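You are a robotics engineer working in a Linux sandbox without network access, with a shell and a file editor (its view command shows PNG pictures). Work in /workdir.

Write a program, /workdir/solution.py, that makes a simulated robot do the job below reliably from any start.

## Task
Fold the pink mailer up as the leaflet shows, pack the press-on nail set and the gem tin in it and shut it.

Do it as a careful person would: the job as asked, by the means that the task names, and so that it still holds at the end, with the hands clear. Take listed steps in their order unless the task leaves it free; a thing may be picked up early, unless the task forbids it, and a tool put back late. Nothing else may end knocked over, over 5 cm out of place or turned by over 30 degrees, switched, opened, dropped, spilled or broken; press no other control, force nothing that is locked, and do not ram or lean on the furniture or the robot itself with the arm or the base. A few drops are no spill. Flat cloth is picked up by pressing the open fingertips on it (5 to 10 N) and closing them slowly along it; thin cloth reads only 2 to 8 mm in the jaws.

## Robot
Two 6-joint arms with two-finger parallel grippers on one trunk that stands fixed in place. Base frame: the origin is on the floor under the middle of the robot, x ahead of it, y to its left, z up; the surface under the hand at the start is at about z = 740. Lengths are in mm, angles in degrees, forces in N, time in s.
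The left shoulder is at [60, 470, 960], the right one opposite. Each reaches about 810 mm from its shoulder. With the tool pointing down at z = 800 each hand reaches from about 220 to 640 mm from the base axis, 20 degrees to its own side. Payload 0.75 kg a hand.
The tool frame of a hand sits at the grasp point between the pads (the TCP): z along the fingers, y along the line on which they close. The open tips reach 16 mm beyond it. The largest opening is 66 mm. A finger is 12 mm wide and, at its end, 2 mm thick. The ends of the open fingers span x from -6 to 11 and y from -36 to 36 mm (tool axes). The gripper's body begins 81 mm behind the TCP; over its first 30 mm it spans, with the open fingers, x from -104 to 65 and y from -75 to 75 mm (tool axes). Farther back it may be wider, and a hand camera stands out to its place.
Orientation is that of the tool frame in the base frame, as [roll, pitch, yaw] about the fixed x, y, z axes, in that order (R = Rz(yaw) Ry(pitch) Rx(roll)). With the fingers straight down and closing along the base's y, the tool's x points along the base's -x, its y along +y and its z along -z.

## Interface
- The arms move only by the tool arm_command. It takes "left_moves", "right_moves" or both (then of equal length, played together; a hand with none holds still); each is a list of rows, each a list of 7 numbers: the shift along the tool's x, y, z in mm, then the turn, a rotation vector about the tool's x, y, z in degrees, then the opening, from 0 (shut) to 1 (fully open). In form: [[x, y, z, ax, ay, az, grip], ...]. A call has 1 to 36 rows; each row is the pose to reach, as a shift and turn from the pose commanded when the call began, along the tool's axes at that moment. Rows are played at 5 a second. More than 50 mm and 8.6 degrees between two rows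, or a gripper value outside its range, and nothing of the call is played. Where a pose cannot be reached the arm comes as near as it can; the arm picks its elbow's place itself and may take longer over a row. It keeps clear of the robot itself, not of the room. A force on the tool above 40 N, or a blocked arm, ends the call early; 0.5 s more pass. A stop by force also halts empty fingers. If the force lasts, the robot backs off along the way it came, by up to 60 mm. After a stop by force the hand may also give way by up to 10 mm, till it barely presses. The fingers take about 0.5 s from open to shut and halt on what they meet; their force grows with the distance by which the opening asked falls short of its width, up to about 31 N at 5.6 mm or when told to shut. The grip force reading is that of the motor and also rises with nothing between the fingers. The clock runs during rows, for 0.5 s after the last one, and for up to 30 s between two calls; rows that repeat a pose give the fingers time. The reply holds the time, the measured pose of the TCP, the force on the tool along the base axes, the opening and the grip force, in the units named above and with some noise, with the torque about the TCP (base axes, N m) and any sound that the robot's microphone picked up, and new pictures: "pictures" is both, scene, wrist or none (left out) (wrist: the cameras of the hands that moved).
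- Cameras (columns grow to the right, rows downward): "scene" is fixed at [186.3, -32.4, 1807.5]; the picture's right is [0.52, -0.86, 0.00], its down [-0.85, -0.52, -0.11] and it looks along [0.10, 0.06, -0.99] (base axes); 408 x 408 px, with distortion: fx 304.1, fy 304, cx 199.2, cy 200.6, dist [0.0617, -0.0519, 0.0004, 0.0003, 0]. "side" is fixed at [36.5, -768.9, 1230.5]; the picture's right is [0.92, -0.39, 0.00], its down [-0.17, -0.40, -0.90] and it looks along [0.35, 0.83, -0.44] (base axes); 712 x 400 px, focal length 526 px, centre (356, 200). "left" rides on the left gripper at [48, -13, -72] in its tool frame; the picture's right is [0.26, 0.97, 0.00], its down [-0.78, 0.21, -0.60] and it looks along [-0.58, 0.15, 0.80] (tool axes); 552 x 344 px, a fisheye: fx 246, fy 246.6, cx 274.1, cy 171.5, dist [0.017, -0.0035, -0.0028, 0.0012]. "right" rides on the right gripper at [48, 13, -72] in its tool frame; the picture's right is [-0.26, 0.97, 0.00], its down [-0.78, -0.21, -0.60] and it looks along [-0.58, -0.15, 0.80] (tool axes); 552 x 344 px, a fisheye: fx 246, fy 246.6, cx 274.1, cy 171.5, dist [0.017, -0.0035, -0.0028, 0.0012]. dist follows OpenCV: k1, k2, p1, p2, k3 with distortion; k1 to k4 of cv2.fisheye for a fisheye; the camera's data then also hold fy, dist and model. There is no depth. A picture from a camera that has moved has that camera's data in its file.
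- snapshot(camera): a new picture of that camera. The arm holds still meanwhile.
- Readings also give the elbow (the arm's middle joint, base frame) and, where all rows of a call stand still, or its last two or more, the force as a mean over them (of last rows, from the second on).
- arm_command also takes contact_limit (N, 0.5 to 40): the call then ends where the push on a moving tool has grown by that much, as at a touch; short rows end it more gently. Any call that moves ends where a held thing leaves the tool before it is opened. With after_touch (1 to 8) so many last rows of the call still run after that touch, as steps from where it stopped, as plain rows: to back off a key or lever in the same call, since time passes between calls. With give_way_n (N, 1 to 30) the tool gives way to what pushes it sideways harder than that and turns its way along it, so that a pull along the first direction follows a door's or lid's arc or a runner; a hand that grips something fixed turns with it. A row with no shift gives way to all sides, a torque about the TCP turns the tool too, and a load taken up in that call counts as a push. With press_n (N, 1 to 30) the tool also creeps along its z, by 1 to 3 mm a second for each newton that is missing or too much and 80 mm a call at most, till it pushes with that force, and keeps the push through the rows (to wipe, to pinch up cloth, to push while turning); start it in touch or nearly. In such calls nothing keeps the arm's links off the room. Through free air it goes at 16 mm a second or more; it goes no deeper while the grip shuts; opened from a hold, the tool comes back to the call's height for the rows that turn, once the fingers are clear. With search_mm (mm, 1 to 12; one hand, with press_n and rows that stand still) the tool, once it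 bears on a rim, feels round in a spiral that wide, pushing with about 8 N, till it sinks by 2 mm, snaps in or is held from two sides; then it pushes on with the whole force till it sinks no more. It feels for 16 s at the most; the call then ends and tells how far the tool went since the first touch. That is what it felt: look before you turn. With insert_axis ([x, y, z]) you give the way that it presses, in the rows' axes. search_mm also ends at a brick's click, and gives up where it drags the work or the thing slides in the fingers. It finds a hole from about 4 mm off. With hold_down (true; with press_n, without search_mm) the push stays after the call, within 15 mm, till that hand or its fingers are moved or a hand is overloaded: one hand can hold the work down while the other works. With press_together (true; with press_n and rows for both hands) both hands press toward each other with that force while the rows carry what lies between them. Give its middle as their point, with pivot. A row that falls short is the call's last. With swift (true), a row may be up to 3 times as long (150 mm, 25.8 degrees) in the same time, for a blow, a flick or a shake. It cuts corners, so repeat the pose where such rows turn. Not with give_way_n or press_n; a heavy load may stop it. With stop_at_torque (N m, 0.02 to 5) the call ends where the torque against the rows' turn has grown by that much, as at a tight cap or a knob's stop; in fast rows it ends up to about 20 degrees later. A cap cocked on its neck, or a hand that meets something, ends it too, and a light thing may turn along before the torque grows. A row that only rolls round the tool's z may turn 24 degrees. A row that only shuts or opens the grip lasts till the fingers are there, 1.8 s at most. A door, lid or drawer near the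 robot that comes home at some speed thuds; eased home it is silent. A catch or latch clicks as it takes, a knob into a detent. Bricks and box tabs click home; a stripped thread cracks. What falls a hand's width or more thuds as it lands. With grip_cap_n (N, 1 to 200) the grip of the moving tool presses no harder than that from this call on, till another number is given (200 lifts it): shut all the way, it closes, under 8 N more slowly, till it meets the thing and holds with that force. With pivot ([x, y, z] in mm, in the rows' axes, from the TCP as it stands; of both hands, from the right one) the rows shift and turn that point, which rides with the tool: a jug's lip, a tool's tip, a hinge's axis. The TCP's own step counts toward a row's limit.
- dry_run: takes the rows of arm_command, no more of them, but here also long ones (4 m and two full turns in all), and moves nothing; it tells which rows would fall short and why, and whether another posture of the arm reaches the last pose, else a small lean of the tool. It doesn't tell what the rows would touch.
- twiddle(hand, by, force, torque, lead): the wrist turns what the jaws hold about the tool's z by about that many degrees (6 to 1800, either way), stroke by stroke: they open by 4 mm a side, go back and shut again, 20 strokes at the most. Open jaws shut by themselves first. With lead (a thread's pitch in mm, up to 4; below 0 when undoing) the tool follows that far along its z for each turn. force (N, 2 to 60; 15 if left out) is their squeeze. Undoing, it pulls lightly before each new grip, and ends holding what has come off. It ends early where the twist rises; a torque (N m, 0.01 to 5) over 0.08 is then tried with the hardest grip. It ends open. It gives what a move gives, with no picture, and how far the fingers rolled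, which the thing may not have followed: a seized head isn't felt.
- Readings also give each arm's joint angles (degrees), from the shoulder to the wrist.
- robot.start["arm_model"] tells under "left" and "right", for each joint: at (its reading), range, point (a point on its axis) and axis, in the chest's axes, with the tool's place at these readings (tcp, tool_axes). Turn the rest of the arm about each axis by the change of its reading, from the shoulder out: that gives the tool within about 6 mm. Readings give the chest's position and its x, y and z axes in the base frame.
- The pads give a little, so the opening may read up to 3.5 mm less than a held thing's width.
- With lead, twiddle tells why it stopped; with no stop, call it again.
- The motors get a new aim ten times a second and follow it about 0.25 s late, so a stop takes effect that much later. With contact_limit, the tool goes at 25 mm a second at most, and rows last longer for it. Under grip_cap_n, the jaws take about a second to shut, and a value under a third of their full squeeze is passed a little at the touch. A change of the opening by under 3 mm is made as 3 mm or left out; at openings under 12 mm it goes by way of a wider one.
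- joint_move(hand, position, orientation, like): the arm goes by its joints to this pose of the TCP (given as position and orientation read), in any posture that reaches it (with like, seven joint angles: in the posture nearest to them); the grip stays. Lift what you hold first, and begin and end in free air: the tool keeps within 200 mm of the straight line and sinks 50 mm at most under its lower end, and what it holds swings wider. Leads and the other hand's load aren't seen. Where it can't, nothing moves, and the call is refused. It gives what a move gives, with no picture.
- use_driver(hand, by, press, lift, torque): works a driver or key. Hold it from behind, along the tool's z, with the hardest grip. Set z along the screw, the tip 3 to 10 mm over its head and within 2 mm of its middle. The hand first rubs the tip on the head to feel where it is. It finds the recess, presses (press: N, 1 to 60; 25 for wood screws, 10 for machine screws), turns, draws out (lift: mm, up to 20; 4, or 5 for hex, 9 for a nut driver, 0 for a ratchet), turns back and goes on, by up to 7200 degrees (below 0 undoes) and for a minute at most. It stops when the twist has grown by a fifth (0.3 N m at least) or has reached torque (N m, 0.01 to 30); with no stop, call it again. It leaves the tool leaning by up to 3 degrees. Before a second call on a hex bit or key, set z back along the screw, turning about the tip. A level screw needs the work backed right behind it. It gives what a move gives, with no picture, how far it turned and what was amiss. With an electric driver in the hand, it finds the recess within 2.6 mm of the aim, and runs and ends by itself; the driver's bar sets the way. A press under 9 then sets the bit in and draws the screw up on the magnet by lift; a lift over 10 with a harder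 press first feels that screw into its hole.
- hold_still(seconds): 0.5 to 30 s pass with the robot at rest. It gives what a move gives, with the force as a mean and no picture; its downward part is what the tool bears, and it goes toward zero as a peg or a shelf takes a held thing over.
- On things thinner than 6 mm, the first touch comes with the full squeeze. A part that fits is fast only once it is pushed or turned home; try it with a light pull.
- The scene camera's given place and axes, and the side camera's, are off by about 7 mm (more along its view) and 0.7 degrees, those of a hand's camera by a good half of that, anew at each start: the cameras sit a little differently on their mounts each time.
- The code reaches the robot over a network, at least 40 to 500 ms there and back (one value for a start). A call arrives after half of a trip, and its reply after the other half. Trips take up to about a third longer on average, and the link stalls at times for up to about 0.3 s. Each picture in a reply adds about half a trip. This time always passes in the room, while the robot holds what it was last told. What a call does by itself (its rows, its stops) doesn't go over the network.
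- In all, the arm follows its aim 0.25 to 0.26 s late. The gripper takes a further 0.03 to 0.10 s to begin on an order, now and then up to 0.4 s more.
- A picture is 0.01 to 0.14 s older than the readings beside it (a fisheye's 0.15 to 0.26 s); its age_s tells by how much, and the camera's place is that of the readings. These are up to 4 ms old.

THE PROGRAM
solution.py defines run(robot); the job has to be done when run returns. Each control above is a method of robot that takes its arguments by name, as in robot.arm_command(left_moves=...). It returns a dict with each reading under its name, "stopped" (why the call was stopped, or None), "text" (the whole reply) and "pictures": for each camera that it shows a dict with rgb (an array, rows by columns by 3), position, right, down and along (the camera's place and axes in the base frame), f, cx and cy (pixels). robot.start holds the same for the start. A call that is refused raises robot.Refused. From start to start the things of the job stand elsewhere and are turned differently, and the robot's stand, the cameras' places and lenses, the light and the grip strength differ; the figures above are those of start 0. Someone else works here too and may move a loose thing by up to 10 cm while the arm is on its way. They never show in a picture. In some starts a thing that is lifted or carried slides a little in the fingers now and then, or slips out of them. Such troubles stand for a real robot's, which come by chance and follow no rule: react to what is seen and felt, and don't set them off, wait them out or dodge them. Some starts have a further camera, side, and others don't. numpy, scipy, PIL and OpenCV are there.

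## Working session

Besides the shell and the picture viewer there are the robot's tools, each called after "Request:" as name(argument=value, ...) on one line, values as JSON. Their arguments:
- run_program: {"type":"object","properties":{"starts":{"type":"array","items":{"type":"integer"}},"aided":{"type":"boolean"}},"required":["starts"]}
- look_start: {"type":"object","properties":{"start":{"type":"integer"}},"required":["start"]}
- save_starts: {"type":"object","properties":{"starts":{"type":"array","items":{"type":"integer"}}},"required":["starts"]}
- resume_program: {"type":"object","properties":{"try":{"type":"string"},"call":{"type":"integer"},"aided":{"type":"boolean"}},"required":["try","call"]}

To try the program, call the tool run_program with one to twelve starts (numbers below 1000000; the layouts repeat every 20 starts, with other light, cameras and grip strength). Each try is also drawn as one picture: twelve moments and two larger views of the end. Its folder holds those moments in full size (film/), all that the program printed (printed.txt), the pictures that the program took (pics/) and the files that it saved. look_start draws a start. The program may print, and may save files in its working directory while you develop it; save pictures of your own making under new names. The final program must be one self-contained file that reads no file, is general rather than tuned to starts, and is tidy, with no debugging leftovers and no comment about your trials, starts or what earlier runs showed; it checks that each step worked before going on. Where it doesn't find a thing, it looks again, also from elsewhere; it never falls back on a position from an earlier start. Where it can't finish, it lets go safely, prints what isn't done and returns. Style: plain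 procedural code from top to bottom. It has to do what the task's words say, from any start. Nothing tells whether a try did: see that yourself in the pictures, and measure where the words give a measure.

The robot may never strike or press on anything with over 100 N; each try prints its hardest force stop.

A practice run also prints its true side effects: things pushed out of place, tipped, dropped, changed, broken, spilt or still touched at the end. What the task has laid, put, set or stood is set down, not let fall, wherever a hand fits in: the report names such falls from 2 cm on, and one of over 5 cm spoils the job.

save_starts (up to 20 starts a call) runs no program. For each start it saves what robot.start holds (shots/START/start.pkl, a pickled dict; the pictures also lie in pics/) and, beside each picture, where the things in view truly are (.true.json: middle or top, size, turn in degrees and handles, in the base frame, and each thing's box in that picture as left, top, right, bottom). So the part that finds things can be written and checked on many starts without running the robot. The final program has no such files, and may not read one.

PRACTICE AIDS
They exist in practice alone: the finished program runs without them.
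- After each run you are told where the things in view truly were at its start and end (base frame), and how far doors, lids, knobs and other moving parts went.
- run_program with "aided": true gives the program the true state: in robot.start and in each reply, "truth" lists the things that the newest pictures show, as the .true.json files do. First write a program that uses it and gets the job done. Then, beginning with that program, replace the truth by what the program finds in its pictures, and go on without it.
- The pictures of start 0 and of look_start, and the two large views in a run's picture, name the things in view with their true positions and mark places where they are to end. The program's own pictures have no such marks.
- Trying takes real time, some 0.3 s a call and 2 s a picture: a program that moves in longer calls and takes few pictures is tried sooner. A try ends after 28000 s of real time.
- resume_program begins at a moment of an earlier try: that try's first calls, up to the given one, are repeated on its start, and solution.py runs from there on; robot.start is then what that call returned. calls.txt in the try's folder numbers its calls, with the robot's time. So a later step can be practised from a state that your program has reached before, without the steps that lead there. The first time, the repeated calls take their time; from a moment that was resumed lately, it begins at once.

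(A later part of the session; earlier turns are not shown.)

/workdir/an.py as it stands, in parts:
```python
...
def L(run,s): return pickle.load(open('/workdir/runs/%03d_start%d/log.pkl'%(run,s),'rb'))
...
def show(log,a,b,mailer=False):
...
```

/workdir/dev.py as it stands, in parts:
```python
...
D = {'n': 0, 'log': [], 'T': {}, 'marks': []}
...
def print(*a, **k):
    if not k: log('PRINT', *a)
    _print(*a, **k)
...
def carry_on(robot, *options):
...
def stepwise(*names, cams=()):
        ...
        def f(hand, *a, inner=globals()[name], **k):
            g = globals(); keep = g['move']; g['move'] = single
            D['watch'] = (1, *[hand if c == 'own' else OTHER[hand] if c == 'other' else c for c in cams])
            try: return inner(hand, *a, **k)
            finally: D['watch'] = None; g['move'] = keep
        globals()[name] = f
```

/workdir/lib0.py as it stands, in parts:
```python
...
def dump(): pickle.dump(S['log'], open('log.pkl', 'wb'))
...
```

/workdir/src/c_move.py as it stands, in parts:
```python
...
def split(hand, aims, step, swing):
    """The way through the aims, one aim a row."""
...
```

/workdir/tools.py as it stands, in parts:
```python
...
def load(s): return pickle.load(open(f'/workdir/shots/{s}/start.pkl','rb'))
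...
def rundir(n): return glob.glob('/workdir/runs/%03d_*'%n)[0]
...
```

```bash
cd /workdir && cat src/b_see.py; cat an.py pv.py
```

```text
# ---------------------------------------------------------------- seeing

PLAY = {'scene': V(0.03, 0.03, 0.03, 0.3, 0.3, 0.3), 'left': V(0.2, 0.2, 0.2, 0.7, 0.7, 0.7),
        'right': V(0.2, 0.2, 0.2, 0.7, 0.7, 0.7)}


def given_pose(picture):
    axes = np.c_[picture['right'], picture['down'], picture['along']]
    return Rotation.from_matrix(axes).as_matrix(), V(*picture['position'])


def camera_pose(view, fit, nudge=np.zeros(6)):
    camera = view['camera']
    R, t = view['given']
    if camera in HANDS:
        p, tool = true_pose(camera, view['joints'], fit)
        R, t = tool @ S['mount'][camera][0], p + tool @ S['mount'][camera][1]
    e = errors(fit, camera)[:6] + nudge
    return R @ turn(e[:3]), t + R @ e[3:]


def project(view, pose, points):
    x, y, z = ((points - pose[1]) @ pose[0]).T
    if view.get('model') == 'fisheye':
        r = np.hypot(x, y) + 1e-9
        angle = np.minimum(np.arctan2(r, z), 1.7)
        scale = angle * np.polyval([*view['dist'][::-1], 1], angle ** 2) / r
        u, v = x * scale, y * scale
    else:
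        k1, k2, p1, p2, k3 = view.get('dist', np.zeros(5))
        x, y = x / z, y / z
        r2 = x * x + y * y
        scale = np.polyval([k3, k2, k1, 1], np.minimum(r2, 1.5))
        u, v = x * scale + 2 * p1 * x * y + p2 * (r2 + 2 * x * x), y * scale + p1 * (r2 + 2 * y * y) + 2 * p2 * x * y
    return np.c_[view['f'] * u + view['cx'], view.get('fy', view['f']) * v + view['cy']]


def from_above(view, image, middle, half, pitch, z=TABLE):
    """The image laid on the level plane at z, rows along x and columns along y, and the places of its cells."""
    steps = np.arange(-(half // pitch), half // pitch + 1) * pitch
    places = np.stack(np.meshgrid(middle[0] + steps, middle[1] + steps, [z], indexing='ij'), -1)[:, :, 0]
    pixels = project(view, camera_pose(view, S['fit']), places.reshape(-1, 3)).reshape(len(steps), -1, 2)
    return cv2.remap(image.astype(np.float32), pixels.astype(np.float32), None, cv2.INTER_LINEAR), places[..., :2]


def make_view(camera, picture):
    """A picture with its colours told relative to the table's. Pink runs from -1 (table) to 1; 0 is neither."""
    view = dict(picture, camera=camera, given=given_pose(picture))
    if camera in HANDS:
        R = view['given'][0] @ S['mount'][camera][0].T
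        view['joints'] = joints(camera, view['given'][1] - R @ S['mount'][camera][1], R)
    r, g, b = cv2.split(cv2.GaussianBlur(picture['rgb'].astype(np.float32), (0, 0), 0.6) + 4)
    colour = np.dstack([np.log(r / g), np.log(b / g), np.maximum(r, g)])
    top = from_above(view, colour, (440, 0), 420, 10)[0][20:-20].reshape(-1, 3)
    top = top[top[:, 2] > 0.5 * np.percentile(top[:, 2], 95)]
    wood = np.median(top[top[:, 1] <= np.percentile(top[:, 1], 10) + 0.08], 0)
    red, blue, light = colour[..., 0] - wood[0], colour[..., 1] - wood[1], colour[..., 2] / wood[2]
    grey = red - 0.29 * blue < -0.11
    pink = np.clip((blue + 0.7 * red) / 0.23 - 1, -1, 1) * (~grey & (light > 0.3))
    return dict(view, pink=pink, white=grey & (light > 0.6), red=red, blue=blue, light=light)


def take(camera):
    return make_view(camera, S['robot'].snapshot(camera=camera)['pictures'][camera])


def cover(view, pose, points):
    """For each pixel the number, from 1 on, of the panel that it shows, given the mailer's edge points."""
    labels = np.zeros(view['pink'].shape, np.uint8)
    corners = np.round(project(view, pose, points) * 16).astype(np.int32)
    nearness = 2 * points[:, 2] - np.linalg.norm(points - pose[1], axis=1)
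    for number in np.argsort(np.bincount(EDGE_PANEL, nearness) / np.bincount(EDGE_PANEL)):
        cv2.fillPoly(labels, [corners[EDGE_PANEL == number]], int(number) + 1, shift=4)
    return labels


def covered(view, fit):
    return cover(view, camera_pose(view, fit), outline(fit)[0])


def pink_edges(view, fit, nudge, reach):
    """The edge points on the mailer's silhouette where pink ends within reach: that pixel and the way out there."""
    pose = camera_pose(view, fit, nudge)
    points, out, normal = outline(fit)
    pixels = project(view, pose, points)
    way = (project(view, pose, points + np.cross(normal, out)) - pixels)[:, ::-1] * (1, -1)
    way /= np.linalg.norm(way, axis=1, keepdims=True) + 1e-9
    way *= np.sign(np.sum(way * (project(view, pose, points + out) - pixels), 1, keepdims=True))

    def along(image, offsets):
        places = pixels[:, None] + way[:, None] * offsets[:, None]
        return map_coordinates(image, [places[..., 1], places[..., 0]], order=1)

    mask = along((cover(view, pose, points) > 0).astype(np.float32), V(-2.5, 2.5, 5))
    rim = EDGE_STRAIGHT & (mask[:, 0] > 0.5) & (mask[:, 1:].max(1) < 0.5)
    offsets = np.arange(-reach, reach + 0.1, 0.5)
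    profile = along(view['pink'], np.arange(-reach - 3, reach + 3.1, 0.5))
    drop = np.lib.stride_tricks.sliding_window_view(profile, 13, 1) @ np.sign(6 - np.arange(13)) / 6
    best = (drop - 0.4 * abs(offsets) / reach).argmax(1)
    peak = drop[np.arange(len(drop)), best]
    weight = np.clip(drop - 0.75 * peak[:, None], 0, None) * (abs(offsets - offsets[best, None]) < 3) + 1e-12
    found = np.flatnonzero(rim & (peak > 1.15))
    shift = weight @ offsets / weight.sum(1)

    # where the card's cut edge is turned away from the camera, the nearer face bounds the pink
    sight = pose[1] - points
    face = 1.5 * normal * (np.sign(np.sum(sight * normal, 1)) * (np.sum(sight * out, 1) < 0))[:, None]
    shift -= np.sum(way * (project(view, pose, points + face) - pixels), 1)
    return found, (pixels + way * shift[:, None])[found], way[found]


def refine(views, names, spread, reaches):
    """Changes the named values, whose covariance is spread, till the mailer's silhouette lies on the pink edges.

    Gives the new fit, its covariance and the share of the edges found that it explains."""
    n = len(names)
    prior = block_diag(np.linalg.inv(spread), *[np.diag(PLAY[view['camera']] ** -2) for view in views])
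    change = np.zeros(len(prior))

    def changed(d):
        return {**S['fit'], **{name: S['fit'][name] + d[i] for i, name in enumerate(names)}}, d[n:].reshape(-1, 6)

    def misfit(d):
        fit, nudges = changed(d)
        points = outline(fit)[0]
        return np.concatenate([np.sum((project(view, camera_pose(view, fit, nudge), points[found]) - pixels) * way, 1)
                               for view, nudge, (found, pixels, way) in zip(views, nudges, edges)])

    for reach in reaches:
        fit, nudges = changed(change)
        edges = [pink_edges(view, fit, nudge, reach) for view, nudge in zip(views, nudges)]
        miss = misfit(change)
        slope = np.array([misfit(change + d) - miss for d in 0.01 * np.eye(len(change))]).T / 0.01
        left = miss
        for _ in range(5):
            weight = 0.25 / (max(0.8, reach / 5) ** 2 + left ** 2)
            knowledge = slope.T @ (slope * weight[:, None]) + prior
            step = -np.linalg.solve(knowledge, slope.T @ (weight * miss) + prior @ change)
            left = miss + slope @ step
        change += step
    return changed(change)[0], np.linalg.inv(knowledge)[:n, :n], np.sum(abs(left) < 1.5)


def doubt(views, fit):
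    """How much of what the mailer should cover is seen to be bare table."""
    seen = np.concatenate([view['pink'][covered(view, fit) > 0] for view in views])
    return (np.sum(seen < -0.3) + 1) / (np.sum(abs(seen) > 0.3) + 1)


def search(view):
    """Finds the mailer, folded as it is, anywhere on the table."""
    seen, places = from_above(view, view['pink'], MIDDLE, 560, 4)
    options = []
    for yaw in range(-60, 61, 4) if S['bent'] else range(-180, 180, 4):
        guess = dict(S['fit'], yaw=yaw)
        shape = from_above(view, covered(view, guess) > 0, (guess['x'], guess['y']), 280, 4)[0]
        _, score, _, (column, row) = cv2.minMaxLoc(cv2.matchTemplate(seen, shape, cv2.TM_CCORR))
        options.append((score, *places[row + len(shape) // 2, column + len(shape) // 2], yaw))
    S['fit'].update(zip(('x', 'y', 'yaw'), max(options)[1:]))


def merit(view, fit):
    """How much pink the mailer covers, less how unevenly each panel is shaded."""
    labels = covered(view, fit)
    card = (labels > 0) & (view['pink'] > 0.3)
    panel = labels[card]
    uneven = sum((values - (np.bincount(panel, values) / (np.bincount(panel) + 1e-9))[panel]) ** 2
                 for values in (np.log(view['light'][card]) / 0.12, view['red'][card] / 0.08))
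    return view['pink'][labels > 0].sum() - 0.5 * np.sum(uneven / (1 + uneven))


def scan(views, name, expected):
    """Sets a fold to the angle that fits the pictures best, leaning to the expected one."""
    S['fit'][name] = max([expected, *range(-60 if 'ear' in name else 0, 125, 4)], key=lambda angle: sum(
        merit(view, {**S['fit'], name: angle}) for view in views) - abs(angle - expected))


def measure(views, expected):
    """Updates the mailer's place and folds; expected holds the folds that were worked on. If the pictures don't
    bear that out, the mailer is searched for and all its folds are in question."""
    S['fit'].update(expected)
    S['bent'] += [name for name in expected if name not in S['bent']]
    names = ['x', 'y', 'yaw', *S['bent']]
    spread = np.diag(V(8, 8, 3, *[8 if name in expected else 3 for name in S['bent']]) ** 2)
    before = dict(S['fit'])
    for lost in (False, True, True):
        if lost:
            search(views[0])
        for _ in range(2):
            S['fit'] = refine(views, names[:3], spread[:3, :3], (12, 6))[0]
            for name in S['bent'] if lost else expected:
                scan(views, name, before[name])
            S['fit'] = refine(views, names, spread, (8, 4, 3))[0]
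        if doubt(views, S['fit']) < 0.08:
            return True
    S['fit'] = before
    return False


def find_item(view, item, near, within, top=TABLE + 17):
    """The middle of an item's top and the heading of its long side, or None."""
    pitch = 2 if view['camera'] == 'scene' else 1
    teal = view['blue'] > 0.12 - 0.1 * view['red'] * (item == 'nail set')
    mark = (view['red'] < -0.5) & (view['light'] > 0.08) & (teal == (item == 'gem tin'))
    layers, places = from_above(view, np.dstack([mark, view['white']]), near, within, pitch, top)
    mark = cv2.morphologyEx((layers[..., 0] > 0.5).astype(np.uint8), cv2.MORPH_OPEN, np.ones((4 // pitch,) * 2))
    count, labels = cv2.connectedComponents(cv2.dilate(mark, np.ones((16 // pitch,) * 2)))
    for label in sorted(range(1, count), key=lambda k: mark[labels == k].sum(), reverse=True):
        cells = places[(labels == label) & (mark > 0)]
        values, vectors = np.linalg.eigh(np.cov(cells.T) if len(cells) > 2 else np.eye(2))
        across, along = vectors.T
        ends = np.percentile(cells @ vectors, (1, 99), axis=0)
        width, length = ends[1] - ends[0]
        middle = vectors @ ends.mean(0)
        if item == 'gem tin' and 26 < width and length < 48:
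            return middle, 0
        if item == 'nail set' and 14 < width < 36 and 56 < length < 84:
            offset = (places - middle) @ across
            beside = layers[..., 1] * (abs((places - middle) @ along) < 40) * (abs(offset) < 36)
            return middle + 6 * across * np.sign(np.sum(beside * offset)), np.degrees(np.arctan2(along[1], along[0]))
    return None


import pickle, glob, sys, numpy as np
from tools import *
np.set_printoptions(precision=1, suppress=True, linewidth=200)
src=''.join(open(f).read() for f in sorted(glob.glob('/workdir/src/*.py')))
exec(src)
def L(run,s): return pickle.load(open('/workdir/runs/%03d_start%d/log.pkl'%(run,s),'rb'))
def use(e):
    S.clear(); S.update(e[1]['S']); S['reply']=e[2]
def tipnow(h,e):
    use(e); p,R=true_pose(h,joints(h,*read_pose(h)),S['fit']); return p+R@TIPS,R
def show(log,a,b,mailer=False):
    for e in log[a:b+1]:
        if e[0]!='arm_command': print(e[1]['n'],e[0]); continue
        r=e[2]; o='%d t%.0f'%(e[1]['n'],r['time'])
        for h in HANDS:
            p,R=tipnow(h,e); A=S['aim'][h]; MR,Mt=placing(S['fit']) if mailer else (np.eye(3),V(0,0,740))
            o+=' |%s%2d aim%s err%s F%s g%.0f'%(h[0],len(e[1]['kw'].get(h+'_moves',[])),np.round(MR.T@(A['p']-Mt)).astype(int),MR.T@(p-A['p']),np.round(MR.T@r[h+'_force']).astype(int),r[h+'_opening'])
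        print(o, r['stopped'] or '')
import sys,glob
from tools import *
# pv.py run cam first last cols scale [x0 y0 x1 y1]
run,cam,a,b,cols,scale=sys.argv[1],sys.argv[2],int(sys.argv[3]),int(sys.argv[4]),int(sys.argv[5]),float(sys.argv[6])
d=glob.glob('/workdir/runs/%s*'%run)[0]
l=pickle.load(open(d+'/log.pkl','rb')); ims=[]
for e in l:
    if a<=e[1]['n']<=b:
        for c,p in (e[2].get('pictures') or {}).items():
            if c in cam.split(','):
                im=p['rgb'].copy()
                if len(sys.argv)>7: x0,y0,x1,y1=map(int,sys.argv[7:11]); im=im[y0:y1,x0:x1].copy()
                im=cv2.resize(im,None,fx=scale,fy=scale,interpolation=cv2.INTER_CUBIC if scale>1 else cv2.INTER_AREA)
                cv2.putText(im,str(e[1]['n']),(3,14),0,0.5,(255,255,0),1); ims.append(im)
sheet(ims,cols,'/workdir/t.png')
```

```bash
cd /workdir && awk '/## raise_front/{f=1} /## fold_ears right/{f=0} f' runs/105_start22/log.txt | cut -c1-200; python pv.py 105_start22 scene 205 250 5 2.2 130 70 290 230
```

```text
159 ## raise_front left t=428
164 see sl (389 -54 -16)e(1.9 0.2 -0.3) d0.01
177 see sl (390 -55 -18)e(1.9 1.1 0.4) f=98/88 lfe=4/-17 rfe=116/-17 d0.00
178 ## raise_back right t=490
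183 see sr (390 -55 -18)e(2.3 0.9 0.3) lfe=4/-17 rfe=116/-17 d0.00
190 see sr (392 -53 -16)e(1.9 0.1 0.5) b=39/40 l=8/6 t=0/4 lfe=4/-17 rfe=116/-17 d0.00
197 see sr (392 -53 -16)e(1.9 0.8 0.4) t=0/4 lfe=3/-17 rfe=116/-17 d0.00
209 see sr (391 -53 -16)e(2.3 0.6 -0.1) f=72/71 b=96/96 lfe=-0/-16 lbe=-36/-36 rfe=116/-16 rbe=-34/-36 d0.01
210 ## drag (6, 10, 2) t=588
217 see slr (395 -1 -2)e(2.7 -0.1 0.4) b=92/96 lfe=-2/-16 rfe=115/-16 d0.01
217 ## fold_ears left t=604
222 see sl (395 -1 -2)e(1.6 -0.1 0.4) lfe=-2/-16 rfe=115/-16 d0.01
232 see sl (395 -1 -2)e(1.7 0.0 0.4) b=78/79 lfe=-1/-16 lbe=93/101 rfe=115/-16 d0.01
240 see sl (395 -1 -2)e(1.9 0.8 0.2) f=115/73 lfe=92/101 lbe=94/101 rfe=115/-16 d0.02
245 see slr (396 -0 -2)e(1.9 0.7 0.5) f=115/73 lfe=92/101 lbe=95/101 rfe=115/-16 d0.00
```

View /workdir/t.png

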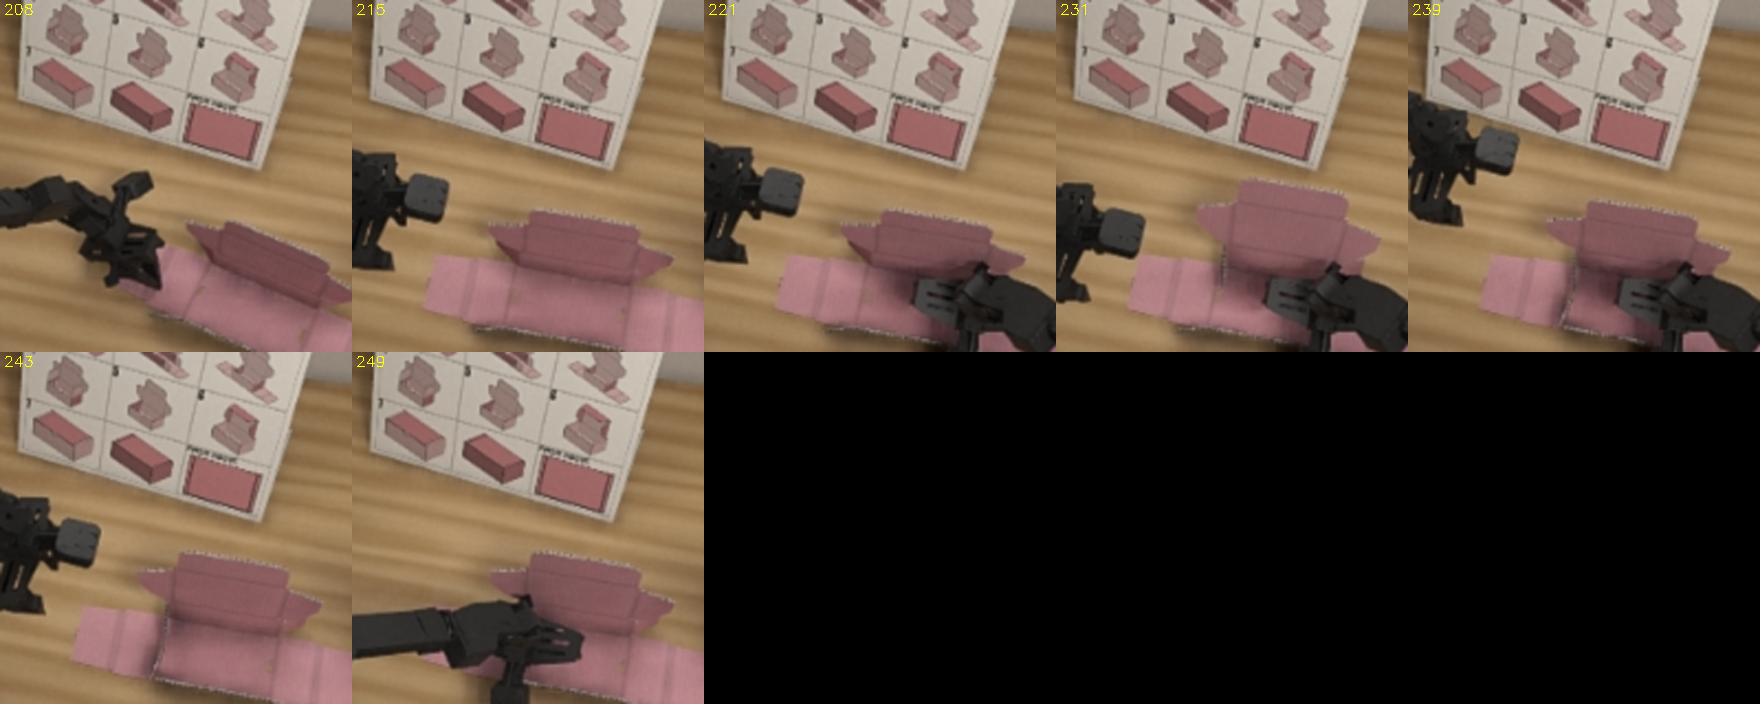

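```bash
cd /workdir && nproc && python - <<'E'
from an import *
l=L(105,16)
show(l,564,578,True)
print()
l=L(105,33)
show(l,485,498,True)
E
grep " cal " runs/105_start16/log.txt | cut -c1-400; python pv.py 105_start16 left,right,scene 564 584 3 0.9
```

```text
2
564 snapshot
565 t1482 |l20 aim[ 70 130  47] err[-0.6 -4.9  1.3] F[-9  3  5] g0 |r 0 aim[  -6 -240  135] err[ 1.1  0.7 -0.2] F[ 8  3 -3] g66 
566 t1484 |l 7 aim[58 30 47] err[ 0.6 -1.2 -5.2] F[13 -7 -7] g0 |r 0 aim[  -6 -240  135] err[ 0.9  0.7 -0.1] F[ 7  4 -2] g66 
567 t1488 |l 0 aim[58 30 47] err[-0.2 -0.9 -5.1] F[12 -6 -6] g0 |r14 aim[ -9  10 152] err[-1.2  0.3 -3. ] F[-14 -13  -1] g63 
568 t1489 |l 0 aim[58 30 47] err[-0.2 -1.  -4.9] F[11 -6 -7] g0 |r 3 aim[-21  25 123] err[-0.5 -0.3 -5. ] F[0 0 3] g63 
569 t1494 |l 0 aim[58 30 47] err[ 1.4 -1.4 -3.1] F[10 -5 -5] g0 |r21 aim[-43  25  69] err[ 2.3 -3.2 -5.7] F[4 5 3] g66 
570 t1496 |l 6 aim[ 74 150  47] err[ 0.8  0.1 -1.7] F[10 -2 -8] g0 |r 0 aim[-43  25  69] err[ 1.5 -3.2 -6.6] F[3 5 3] g66 
571 t1496 |l 0 aim[ 74 150  47] err[-0.1  0.5 -1.7] F[11 -4 -7] g0 |r 1 aim[-44  25  63] err[ 2.4 -3.3 -4.5] F[2 1 6] g66 
572 t1498 |l 0 aim[ 74 150  47] err[-0.2  0.5 -1.5] F[ 9 -3 -7] g0 |r 6 aim[-46  25  50] err[ 3.9 -2.4  2.1] F[-3 -5 18] g66 
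573 hold_still
574 t1506 |l 0 aim[ 74 150  47] err[-0.1  0.7 -0.4] F[ 7 -2 -5] g0 |r10 aim[-56 -35 110] err[ 3.5 -2.1 -4.5] F[ 5 11 -4] g66 
575 t1511 |l20 aim[  0 240 135] err[ 0.2 -0.1  1.4] F[ 9 -4 -2] g66 |r20 aim[   0 -240  135] err[0.8 0.4 0. ] F[-8 -3  0] g66 
576 snapshot
577 snapshot
578 snapshot

485 snapshot
486 snapshot
487 snapshot
488 t1325 |l20 aim[ 71 130  47] err[-1.4 -3.8 -1.3] F[-12   4   5] g0 |r 0 aim[  10 -239  135] err[-2.5  0.7  1.5] F[ 4  2 -1] g66 
489 t1327 |l 7 aim[59 30 47] err[-0.1  0.3 -6.1] F[16 -7 -8] g0 |r 0 aim[  10 -239  135] err[-2.6  0.8  1.6] F[ 3  1 -2] g66 
490 t1331 |l 0 aim[59 30 47] err[-0.8  0.4 -5.8] F[13 -5 -8] g0 |r16 aim[  7  10 161] err[-4.4  3.5 -0.3] F[-12 -13   0] g63 
491 t1332 |l 0 aim[59 30 47] err[-0.8  0.3 -5.6] F[12 -6 -6] g0 |r 3 aim[ -9  25 134] err[-5.6  1.7 -7.6] F[9 9 1] g63 
492 t1338 |l 0 aim[59 30 47] err[ 1.3  0.7 -4. ] F[13 -5 -6] g0 |r23 aim[-43  25  69] err[ 0.5 -1.8  2.3] F[3 4 4] g66 
493 t1340 |l 6 aim[ 74 150  47] err[-0.9  0.4 -4. ] F[13 -3 -8] g0 |r 0 aim[-43  25  69] err[ 0.1 -1.8  1.5] F[2 2 4] g66 
494 t1340 |l 0 aim[ 74 150  47] err[-1.5  0.5 -3.5] F[11 -3 -7] g0 |r 1 aim[-44  25  63] err[-0.7 -1.7 -0.8] F[ 1 -2  5] g66 
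495 t1342 |l 0 aim[ 74 150  47] err[-1.7  0.6 -3.2] F[ 9 -3 -6] g0 |r 6 aim[-46  25  50] err[-2.7 -4.  -5.4] F[ 3  5 12] g66 
496 hold_still
497 t1351 |l 0 aim[ 74 150  47] err[-1.8  0.9 -2.2] F[ 7 -3 -5] g0 |r10 aim[-56 -35 110] err[-0.8  0.2 -0.6] F[ 3 11 -2] g66 
498 t1356 |l22 aim[  0 240 135] err[0.1 0.2 0.6] F[ 8 -3 -1] g66 |r22 aim[   0 -240  135] err[-3.1  1.   1.9] F[-6 -2  0] g66 
26 cal (370 2 27)e(-4.8 -0.6 -0.5) s(0.2 -0.3 0.1 -1.7 -0.9 -1.3) l(0.2 0.2 0.1 4.5 -3.1 -2.6 0.1 0.1 0.0 -0.4 -0.8 -0.1 1.1 -0.3 0.2 -3.0 0.6 3.2) r(-0.1 0.0 0.0 3.0 1.9 -2.8 -0.5 0.1 0.1 -0.1 0.3 1.3 1.0 0.1 0.1 -3.7 1.3 2.9)
98 cal (381 13 8)e(-4.8 -0.7 -0.5) s(0.2 -0.3 0.1 -1.8 -1.1 -1.7) l(0.2 0.2 0.1 4.5 -3.1 -3.2 0.0 0.3 0.1 -0.4 -1.6 -0.7 1.2 -0.4 0.3 -3.2 0.4 3.2) r(-0.1 0.1 0.1 2.6 3.7 -4.9 -0.3 -0.0 -0.0 -0.1 1.1 -0.3 1.0 0.4 -0.2 -3.8 1.5 2.8)
```

View /workdir/t.png

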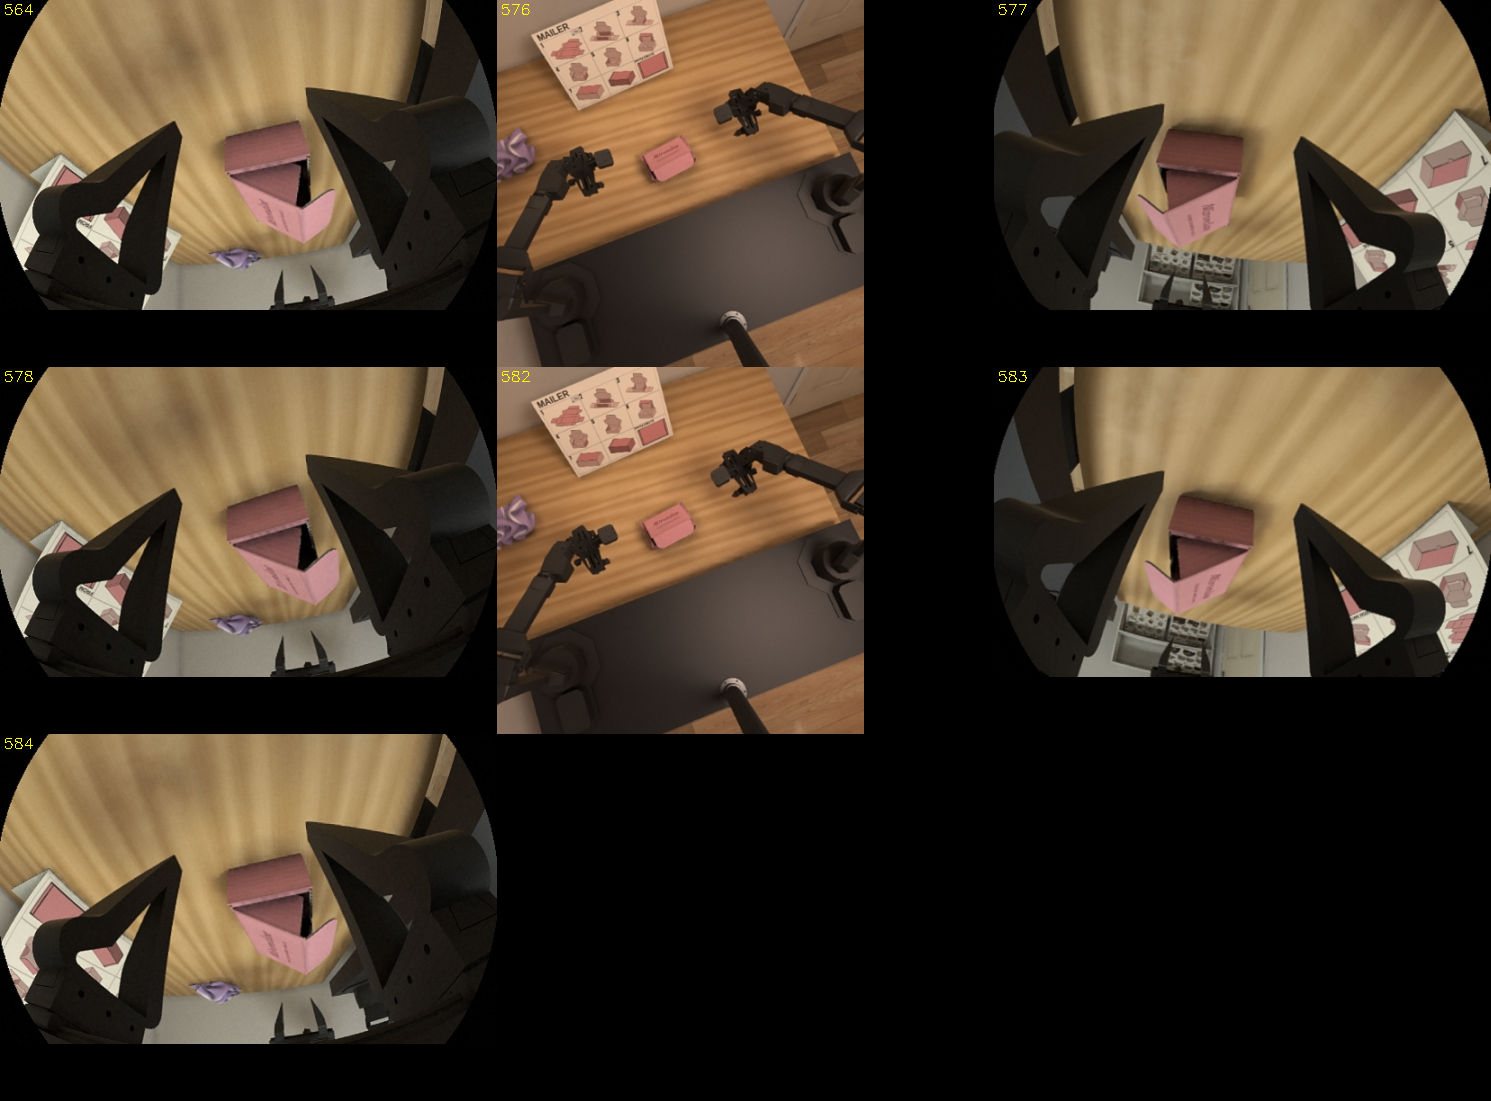

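```bash
cd /workdir && mkdir -p ds && cat > cap.py <<'E'
# replay logged runs with the code that made them; capture every measure() call
import pickle,glob,sys,copy
import numpy as np
def capture(rundir,srcdir):
    log=pickle.load(open(rundir+'/log.pkl','rb'))
    g={}; exec(''.join(open(f).read() for f in sorted(glob.glob(srcdir+'/*.py'))),g)
    S=g['S']; out=[]; st={'i':0,'T':{}}
    class Fake:
        start=log[0][2]
        class Refused(Exception): pass
        def __getattr__(s,name):
            def f(**kw):
                st['i']+=1; e=log[st['i']]; assert e[0]==name,(st['i'],e[0],name)
                for t in e[2].get('truth') or []: st['T'][t['name']]=t
                return e[2]
            return f
    inner=g['measure']
    def measure(views,expected):
        i=st['i']; before=copy.deepcopy({k:v for k,v in S.items() if k not in('robot','reply')})
        out.append(dict(n=i,S=before,expected=dict(expected),pics=[(v['camera'],log[i-len(views)+1+k][2]['pictures'][v['camera']]) for k,v in enumerate(views)],T=copy.deepcopy(st['T'])))
        if i+1<len(log) and log[i+1][0]=='arm_command':
            nx=log[i+1][1]['S']
            r=inner(views,expected)
            return r
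        return inner(views,expected)
    g['measure']=measure
    try: g['run'](Fake())
    except Exception as ex: print(rundir,'ended',repr(ex)[:80])
    pickle.dump(out,open('ds/'+rundir.split('/')[-1]+'.pkl','wb')); print(rundir,len(out),flush=True)
for d in sorted(glob.glob('runs/%s_start*'%sys.argv[1])): capture(d,sys.argv[2])
E
(OMP_NUM_THREADS=1 nohup sh -c "python cap.py 105 src_bak_104; python cap.py 098 src_bak_097" > cap.out 2>&1 &) 
cat > x2.py <<'E'
def main(robot):
    stepwise('shut')
    D['until']='fold_tuck right'
    def once(): raise KeyboardInterrupt
    globals()['back_off']=once
    g=globals(); g['ROUGH']=(10,20,6)
    carry_on(robot,('098_start17',523),('105_start16',522),('093_start0',529),('093_start14',475))
real_see=see
def see(tag='',*c):
    D['hands']=['right','left']; real_see(tag,*c)
E
./mk x2.py
```

```text
(no output)
```

Request:
resume_program(try="105_start16", call=522, aided=true)

```text
start 16: the program ran to its end; ended at 1376 s after 1 calls; force stops 0; side effects: none; picture: runs/106_start16/film.png
truly, at the start (base frame, mm): pink mailer middle [375.0, 3.0, 741.0], turned -62.0 degrees; press-on nail set middle [318.0, -299.0, 748.0], turned -7.0 degrees; pink mailer inside top [379.0, 5.0, 743.0], turned -62.0 degrees; gem tin middle [308.0, 363.0, 748.0], turned -86.0 degrees; pink mailer left back ear middle [396.0, 135.0, 741.0], turned to 0.0 degrees (shut 90.0, open 0.0); pink mailer left wall top middle [305.0, 136.0, 741.0], turned to -0.0 degrees (shut 90.0, open 0.0); pink mailer left inner wall middle [290.0, 165.0, 741.0], turned to -0.0 degrees (shut 90.0, open 0.0); pink mailer left lid wing middle [472.0, 164.0, 741.0], turned to 0.0 degrees (shut 90.0, open 0.0); pink mailer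 left outer wall middle [320.0, 107.0, 741.0], turned to -0.0 degrees (shut 90.0, open 0.0); pink mailer back wall middle [447.0, 40.0, 741.0], turned to -0.0 degrees (shut 90.0, open 0.0); pink mailer front wall middle [304.0, -35.0, 741.0], turned to 0.0 degrees (shut 90.0, open 0.0); pink mailer left front ear middle [255.0, 61.0, 741.0], turned to -0.0 degrees (shut 90.0, open 0.0); pink mailer lid middle [517.0, 77.0, 741.0], turned to -0.0 degrees (shut 90.0, open 0.0); pink mailer right front ear middle [354.0, -129.0, 741.0], turned to -0.0 degrees (shut 90.0, open 0.0); pink mailer tuck flap middle [584.0, 112.0, 741.0], turned to -0.0 degrees (shut 90.0, open 0.0); pink mailer right outer wall middle [430.0, -102.0, 741.0], turned to -0.0 degrees (shut 90.0, open 0.0)
truly, at the end (base frame, mm): pink mailer middle [413.0, 4.0, 741.0], turned -87.0 degrees; press-on nail set middle [420.0, -29.0, 751.0], turned -176.0 degrees; pink mailer inside top [417.0, 4.0, 743.0], turned -87.0 degrees; gem tin middle [409.0, 38.0, 752.0], turned -142.0 degrees; purple towel middle [618.0, 564.0, 763.0], its own corners [[540.0, 628.0, 743.0], [612.0, 511.0, 742.0], [729.0, 507.0, 743.0], [583.0, 646.0, 751.0]], 25% lying open; pink mailer left lid wing middle [439.0, 82.0, 851.0], turned to 90.8 degrees (shut 90.0, open 0.0); pink mailer right lid wing middle [447.0, -70.0, 851.0], turned to 92.2 degrees (shut 90.0, open 0.0); pink mailer left wall top middle [408.0, 89.0, 800.0], turned to 94.2 degrees (shut 90.0, open 0.0); pink mailer right wall top middle [417.0, -81.0, 800.0], turned to 94.1 degrees (shut 90.0, open 0.0); pink mailer left outer wall middle [408.0, 93.0, 771.0], turned to 89.6 degrees (shut 90.0, open 0.0); pink mailer right outer wall middle [417.0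, -84.0, 771.0], turned to 89.6 degrees (shut 90.0, open 0.0); pink mailer left back ear middle [438.0, 91.0, 770.0], turned to 89.9 degrees (shut 90.0, open 0.0); pink mailer right front ear middle [388.0, -82.0, 770.0], turned to 89.9 degrees (shut 90.0, open 0.0); pink mailer left front ear middle [379.0, 88.0, 770.0], turned to 89.9 degrees (shut 90.0, open 0.0); pink mailer left inner wall middle [409.0, 86.0, 771.0], turned to 85.1 degrees (shut 90.0, open 0.0); pink mailer right inner wall middle [417.0, -77.0, 771.0], turned to 85.1 degrees (shut 90.0, open 0.0)
truly, parts that move: pink mailer left back ear turns from 90 (shut) to 0 (open) degrees: 0 at the start, -68.3 to 172 on the way, 89.9 at the end; pink mailer left wall top turns from 90 (shut) to 0 (open) degrees: -0 at the start, -0 to 98.8 on the way, 94.2 at the end; pink mailer left inner wall turns from 90 (shut) to 0 (open) degrees: -0 at the start, -0 to 93.9 on the way, 85.1 at the end; pink mailer left lid wing turns from 90 (shut) to 0 (open) degrees: 0 at the start, 0 to 154.3 on the way, 90.8 at the end; pink mailer left outer wall turns from 90 (shut) to 0 (open) degrees: -0 at the start, -0 to 90.7 on the way, 89.6 at the end; pink mailer back wall turns from 90 (shut) to 0 (open) degrees: -0 at the start, -0 to 159.4 on the way, 89.7 at the end; pink mailer front wall turns from 90 (shut) to 0 (open) degrees: 0 at the start, 0 to 152.2 on the way, 89.5 at the end; pink mailer left front ear turns from 90 (shut) to 0 (open) degrees: -0 at the start, -49.4 to 172 on the way, 89.9 at the end
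The mailer is folded, packed and shut.
```

```bash
cd /workdir && cat runs/106_start16/log.txt | head; cat cap.out; python - <<'E'
s=open('dev.py').read()
old="""            finally: D['watch'] = None; g['move'] = keep
        globals()[name] = f"""
assert s.count(old)==1
open('dev.py','w').write(s.replace(old,old+"; f.__name__ = name"))
E
./mk x2.py; tail -16 solution.py
```

```text
resume 105_start16 522
PRINT The mailer is folded, packed and shut.
The job is not finished: the hands keep being stopped (the lid sprang open).
runs/105_start16 63
The mailer is folded, packed and shut.
runs/105_start20 54
The mailer is folded, packed and shut.
runs/105_start22 52
The mailer is folded, packed and shut.
runs/105_start24 53
The mailer is folded, packed and shut.
runs/105_start25 54
The mailer is folded, packed and shut.
runs/105_start28 55
The mailer is folded, packed and shut.
runs/105_start33 52
The mailer is folded, packed and shut.
runs/105_start37 52
The mailer is folded, packed and shut.
runs/098_start1 51
The job is not finished: the nail set cannot be picked up.
runs/098_start16 38
The mailer is folded, packed and shut.
runs/098_start17 59
The mailer is folded, packed and shut.
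runs/098_start18 53
The mailer is folded, packed and shut.
runs/098_start19 58
The mailer is folded, packed and shut.
runs/098_start3 56
The mailer is folded, packed and shut.
runs/098_start6 53
The mailer is folded, packed and shut.
runs/098_start7 52
        def f(hand, *a, inner=globals()[name], **k):
            g = globals(); keep = g['move']; g['move'] = single
            D['watch'] = (1, *[hand if c == 'own' else OTHER[hand] if c == 'other' else c for c in cams])
            try: return inner(hand, *a, **k)
            finally: D['watch'] = None; g['move'] = keep
        globals()[name] = f; f.__name__ = name
def main(robot):
    stepwise('shut')
    D['until']='fold_tuck right'
    def once(): raise KeyboardInterrupt
    globals()['back_off']=once
    g=globals(); g['ROUGH']=(10,20,6)
    carry_on(robot,('098_start17',523),('105_start16',522),('093_start0',529),('093_start14',475))
real_see=see
def see(tag='',*c):
    D['hands']=['right','left']; real_see(tag,*c)
```

Request:
resume_program(try="105_start16", call=522, aided=true)

```text
start 16: the program ran to its end; ended at 1498 s after 117 calls; force stops 0; side effects: none; picture: runs/107_start16/film.png
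truly, at the start (base frame, mm): pink mailer middle [375.0, 3.0, 741.0], turned -62.0 degrees; press-on nail set middle [318.0, -299.0, 748.0], turned -7.0 degrees; pink mailer inside top [379.0, 5.0, 743.0], turned -62.0 degrees; gem tin middle [308.0, 363.0, 748.0], turned -86.0 degrees; pink mailer left back ear middle [396.0, 135.0, 741.0], turned to 0.0 degrees (shut 90.0, open 0.0); pink mailer left wall top middle [305.0, 136.0, 741.0], turned to -0.0 degrees (shut 90.0, open 0.0); pink mailer left inner wall middle [290.0, 165.0, 741.0], turned to -0.0 degrees (shut 90.0, open 0.0); pink mailer left lid wing middle [472.0, 164.0, 741.0], turned to 0.0 degrees (shut 90.0, open 0.0); pink mailer left outer wall middle [320.0, 107.0, 741.0], turned to -0.0 degrees (shut 90.0, open 0.0); pink mailer back wall middle [447.0, 40.0, 741.0], turned to -0.0 degrees (shut 90.0, open 0.0); pink mailer front wall middle [304.0, -35.0, 741.0], turned to 0.0 degrees (shut 90.0, open 0.0); pink mailer left front ear middle [255.0, 61.0, 741.0], turned to -0.0 degrees (shut 90.0, open 0.0); pink mailer lid middle [517.0, 77.0, 741.0], turned to -0.0 degrees (shut 90.0, open 0.0); pink mailer right front ear middle [354.0, -129.0, 741.0], turned to -0.0 degrees (shut 90.0, open 0.0); pink mailer tuck flap middle [584.0, 112.0, 741.0], turned to -0.0 degrees (shut 90.0, open 0.0); pink mailer right outer wall middle [430.0, -102.0, 741.0], turned to -0.0 degrees (shut 90.0, open 0.0)
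truly, at the end (base frame, mm): pink mailer middle [401.0, -2.0, 741.0], turned -87.0 degrees; gem tin middle [397.0, 34.0, 752.0], turned -143.0 degrees; purple towel middle [618.0, 564.0, 763.0], its own corners [[540.0, 628.0, 743.0], [612.0, 511.0, 742.0], [729.0, 507.0, 743.0], [583.0, 646.0, 751.0]], 25% lying open; pink mailer right wall top middle [406.0, -87.0, 800.0], turned to 94.1 degrees (shut 90.0, open 0.0); pink mailer left wall top middle [396.0, 83.0, 800.0], turned to 94.1 degrees (shut 90.0, open 0.0); pink mailer right outer wall middle [406.0, -90.0, 771.0], turned to 89.6 degrees (shut 90.0, open 0.0); pink mailer left outer wall middle [396.0, 87.0, 771.0], turned to 89.6 degrees (shut 90.0, open 0.0); pink mailer right inner wall middle [406.0, -83.0, 771.0], turned to 85.2 degrees (shut 90.0, open 0.0); pink mailer right lid wing middle [407.0, -78.0, 777.0], turned to 92.0 degrees (shut 90.0, open 0.0); pink mailer left inner wall middle [396.0, 80.0, 771.0], turned to 85.1 degrees (shut 90.0, open 0.0); pink mailer left lid wing middle [398.0, 75.0, 777.0], turned to 90.6 degrees (shut 90.0, open 0.0); pink mailer lid middle [402.0, -2.0, 798.0], turned to 91.5 degrees (shut 90.0, open 0.0); pink mailer front wall middle [349.0, -5.0, 771.0], turned to 89.3 degrees (shut 90.0, open 0.0); pink mailer tuck flap middle [352.0, -4.0, 770.0], turned to 88.1 degrees (shut 90.0, open 0.0); pink mailer back wall middle [452.0, 2.0, 771.0], turned to 91.2 degrees (shut 90.0, open 0.0)
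truly, parts that move: pink mailer left back ear turns from 90 (shut) to 0 (open) degrees: 0 at the start, 0 to 0 on the way, 0 at the end; pink mailer left wall top turns from 90 (shut) to 0 (open) degrees: -0 at the start, -0 to 94.2 on the way, 94.1 at the end; pink mailer left inner wall turns from 90 (shut) to 0 (open) degrees: -0 at the start, -0 to 85.1 on the way, 85.1 at the end; pink mailer left lid wing turns from 90 (shut) to 0 (open) degrees: 0 at the start, 0 to 90.8 on the way, 90.6 at the end; pink mailer left outer wall turns from 90 (shut) to 0 (open) degrees: -0 at the start, -0 to 89.6 on the way, 89.6 at the end; pink mailer back wall turns from 90 (shut) to 0 (open) degrees: -0 at the start, -0 to 91.3 on the way, 91.2 at the end; pink mailer front wall turns from 90 (shut) to 0 (open) degrees: 0 at the start, 0 to 89.5 on the way, 89.3 at the end; pink mailer left front ear turns from 90 (shut) to 0 (open) degrees: -0 at the start, -0 to 90 on the way, 89.9 at the end
The mailer is folded, packed and shut.
```

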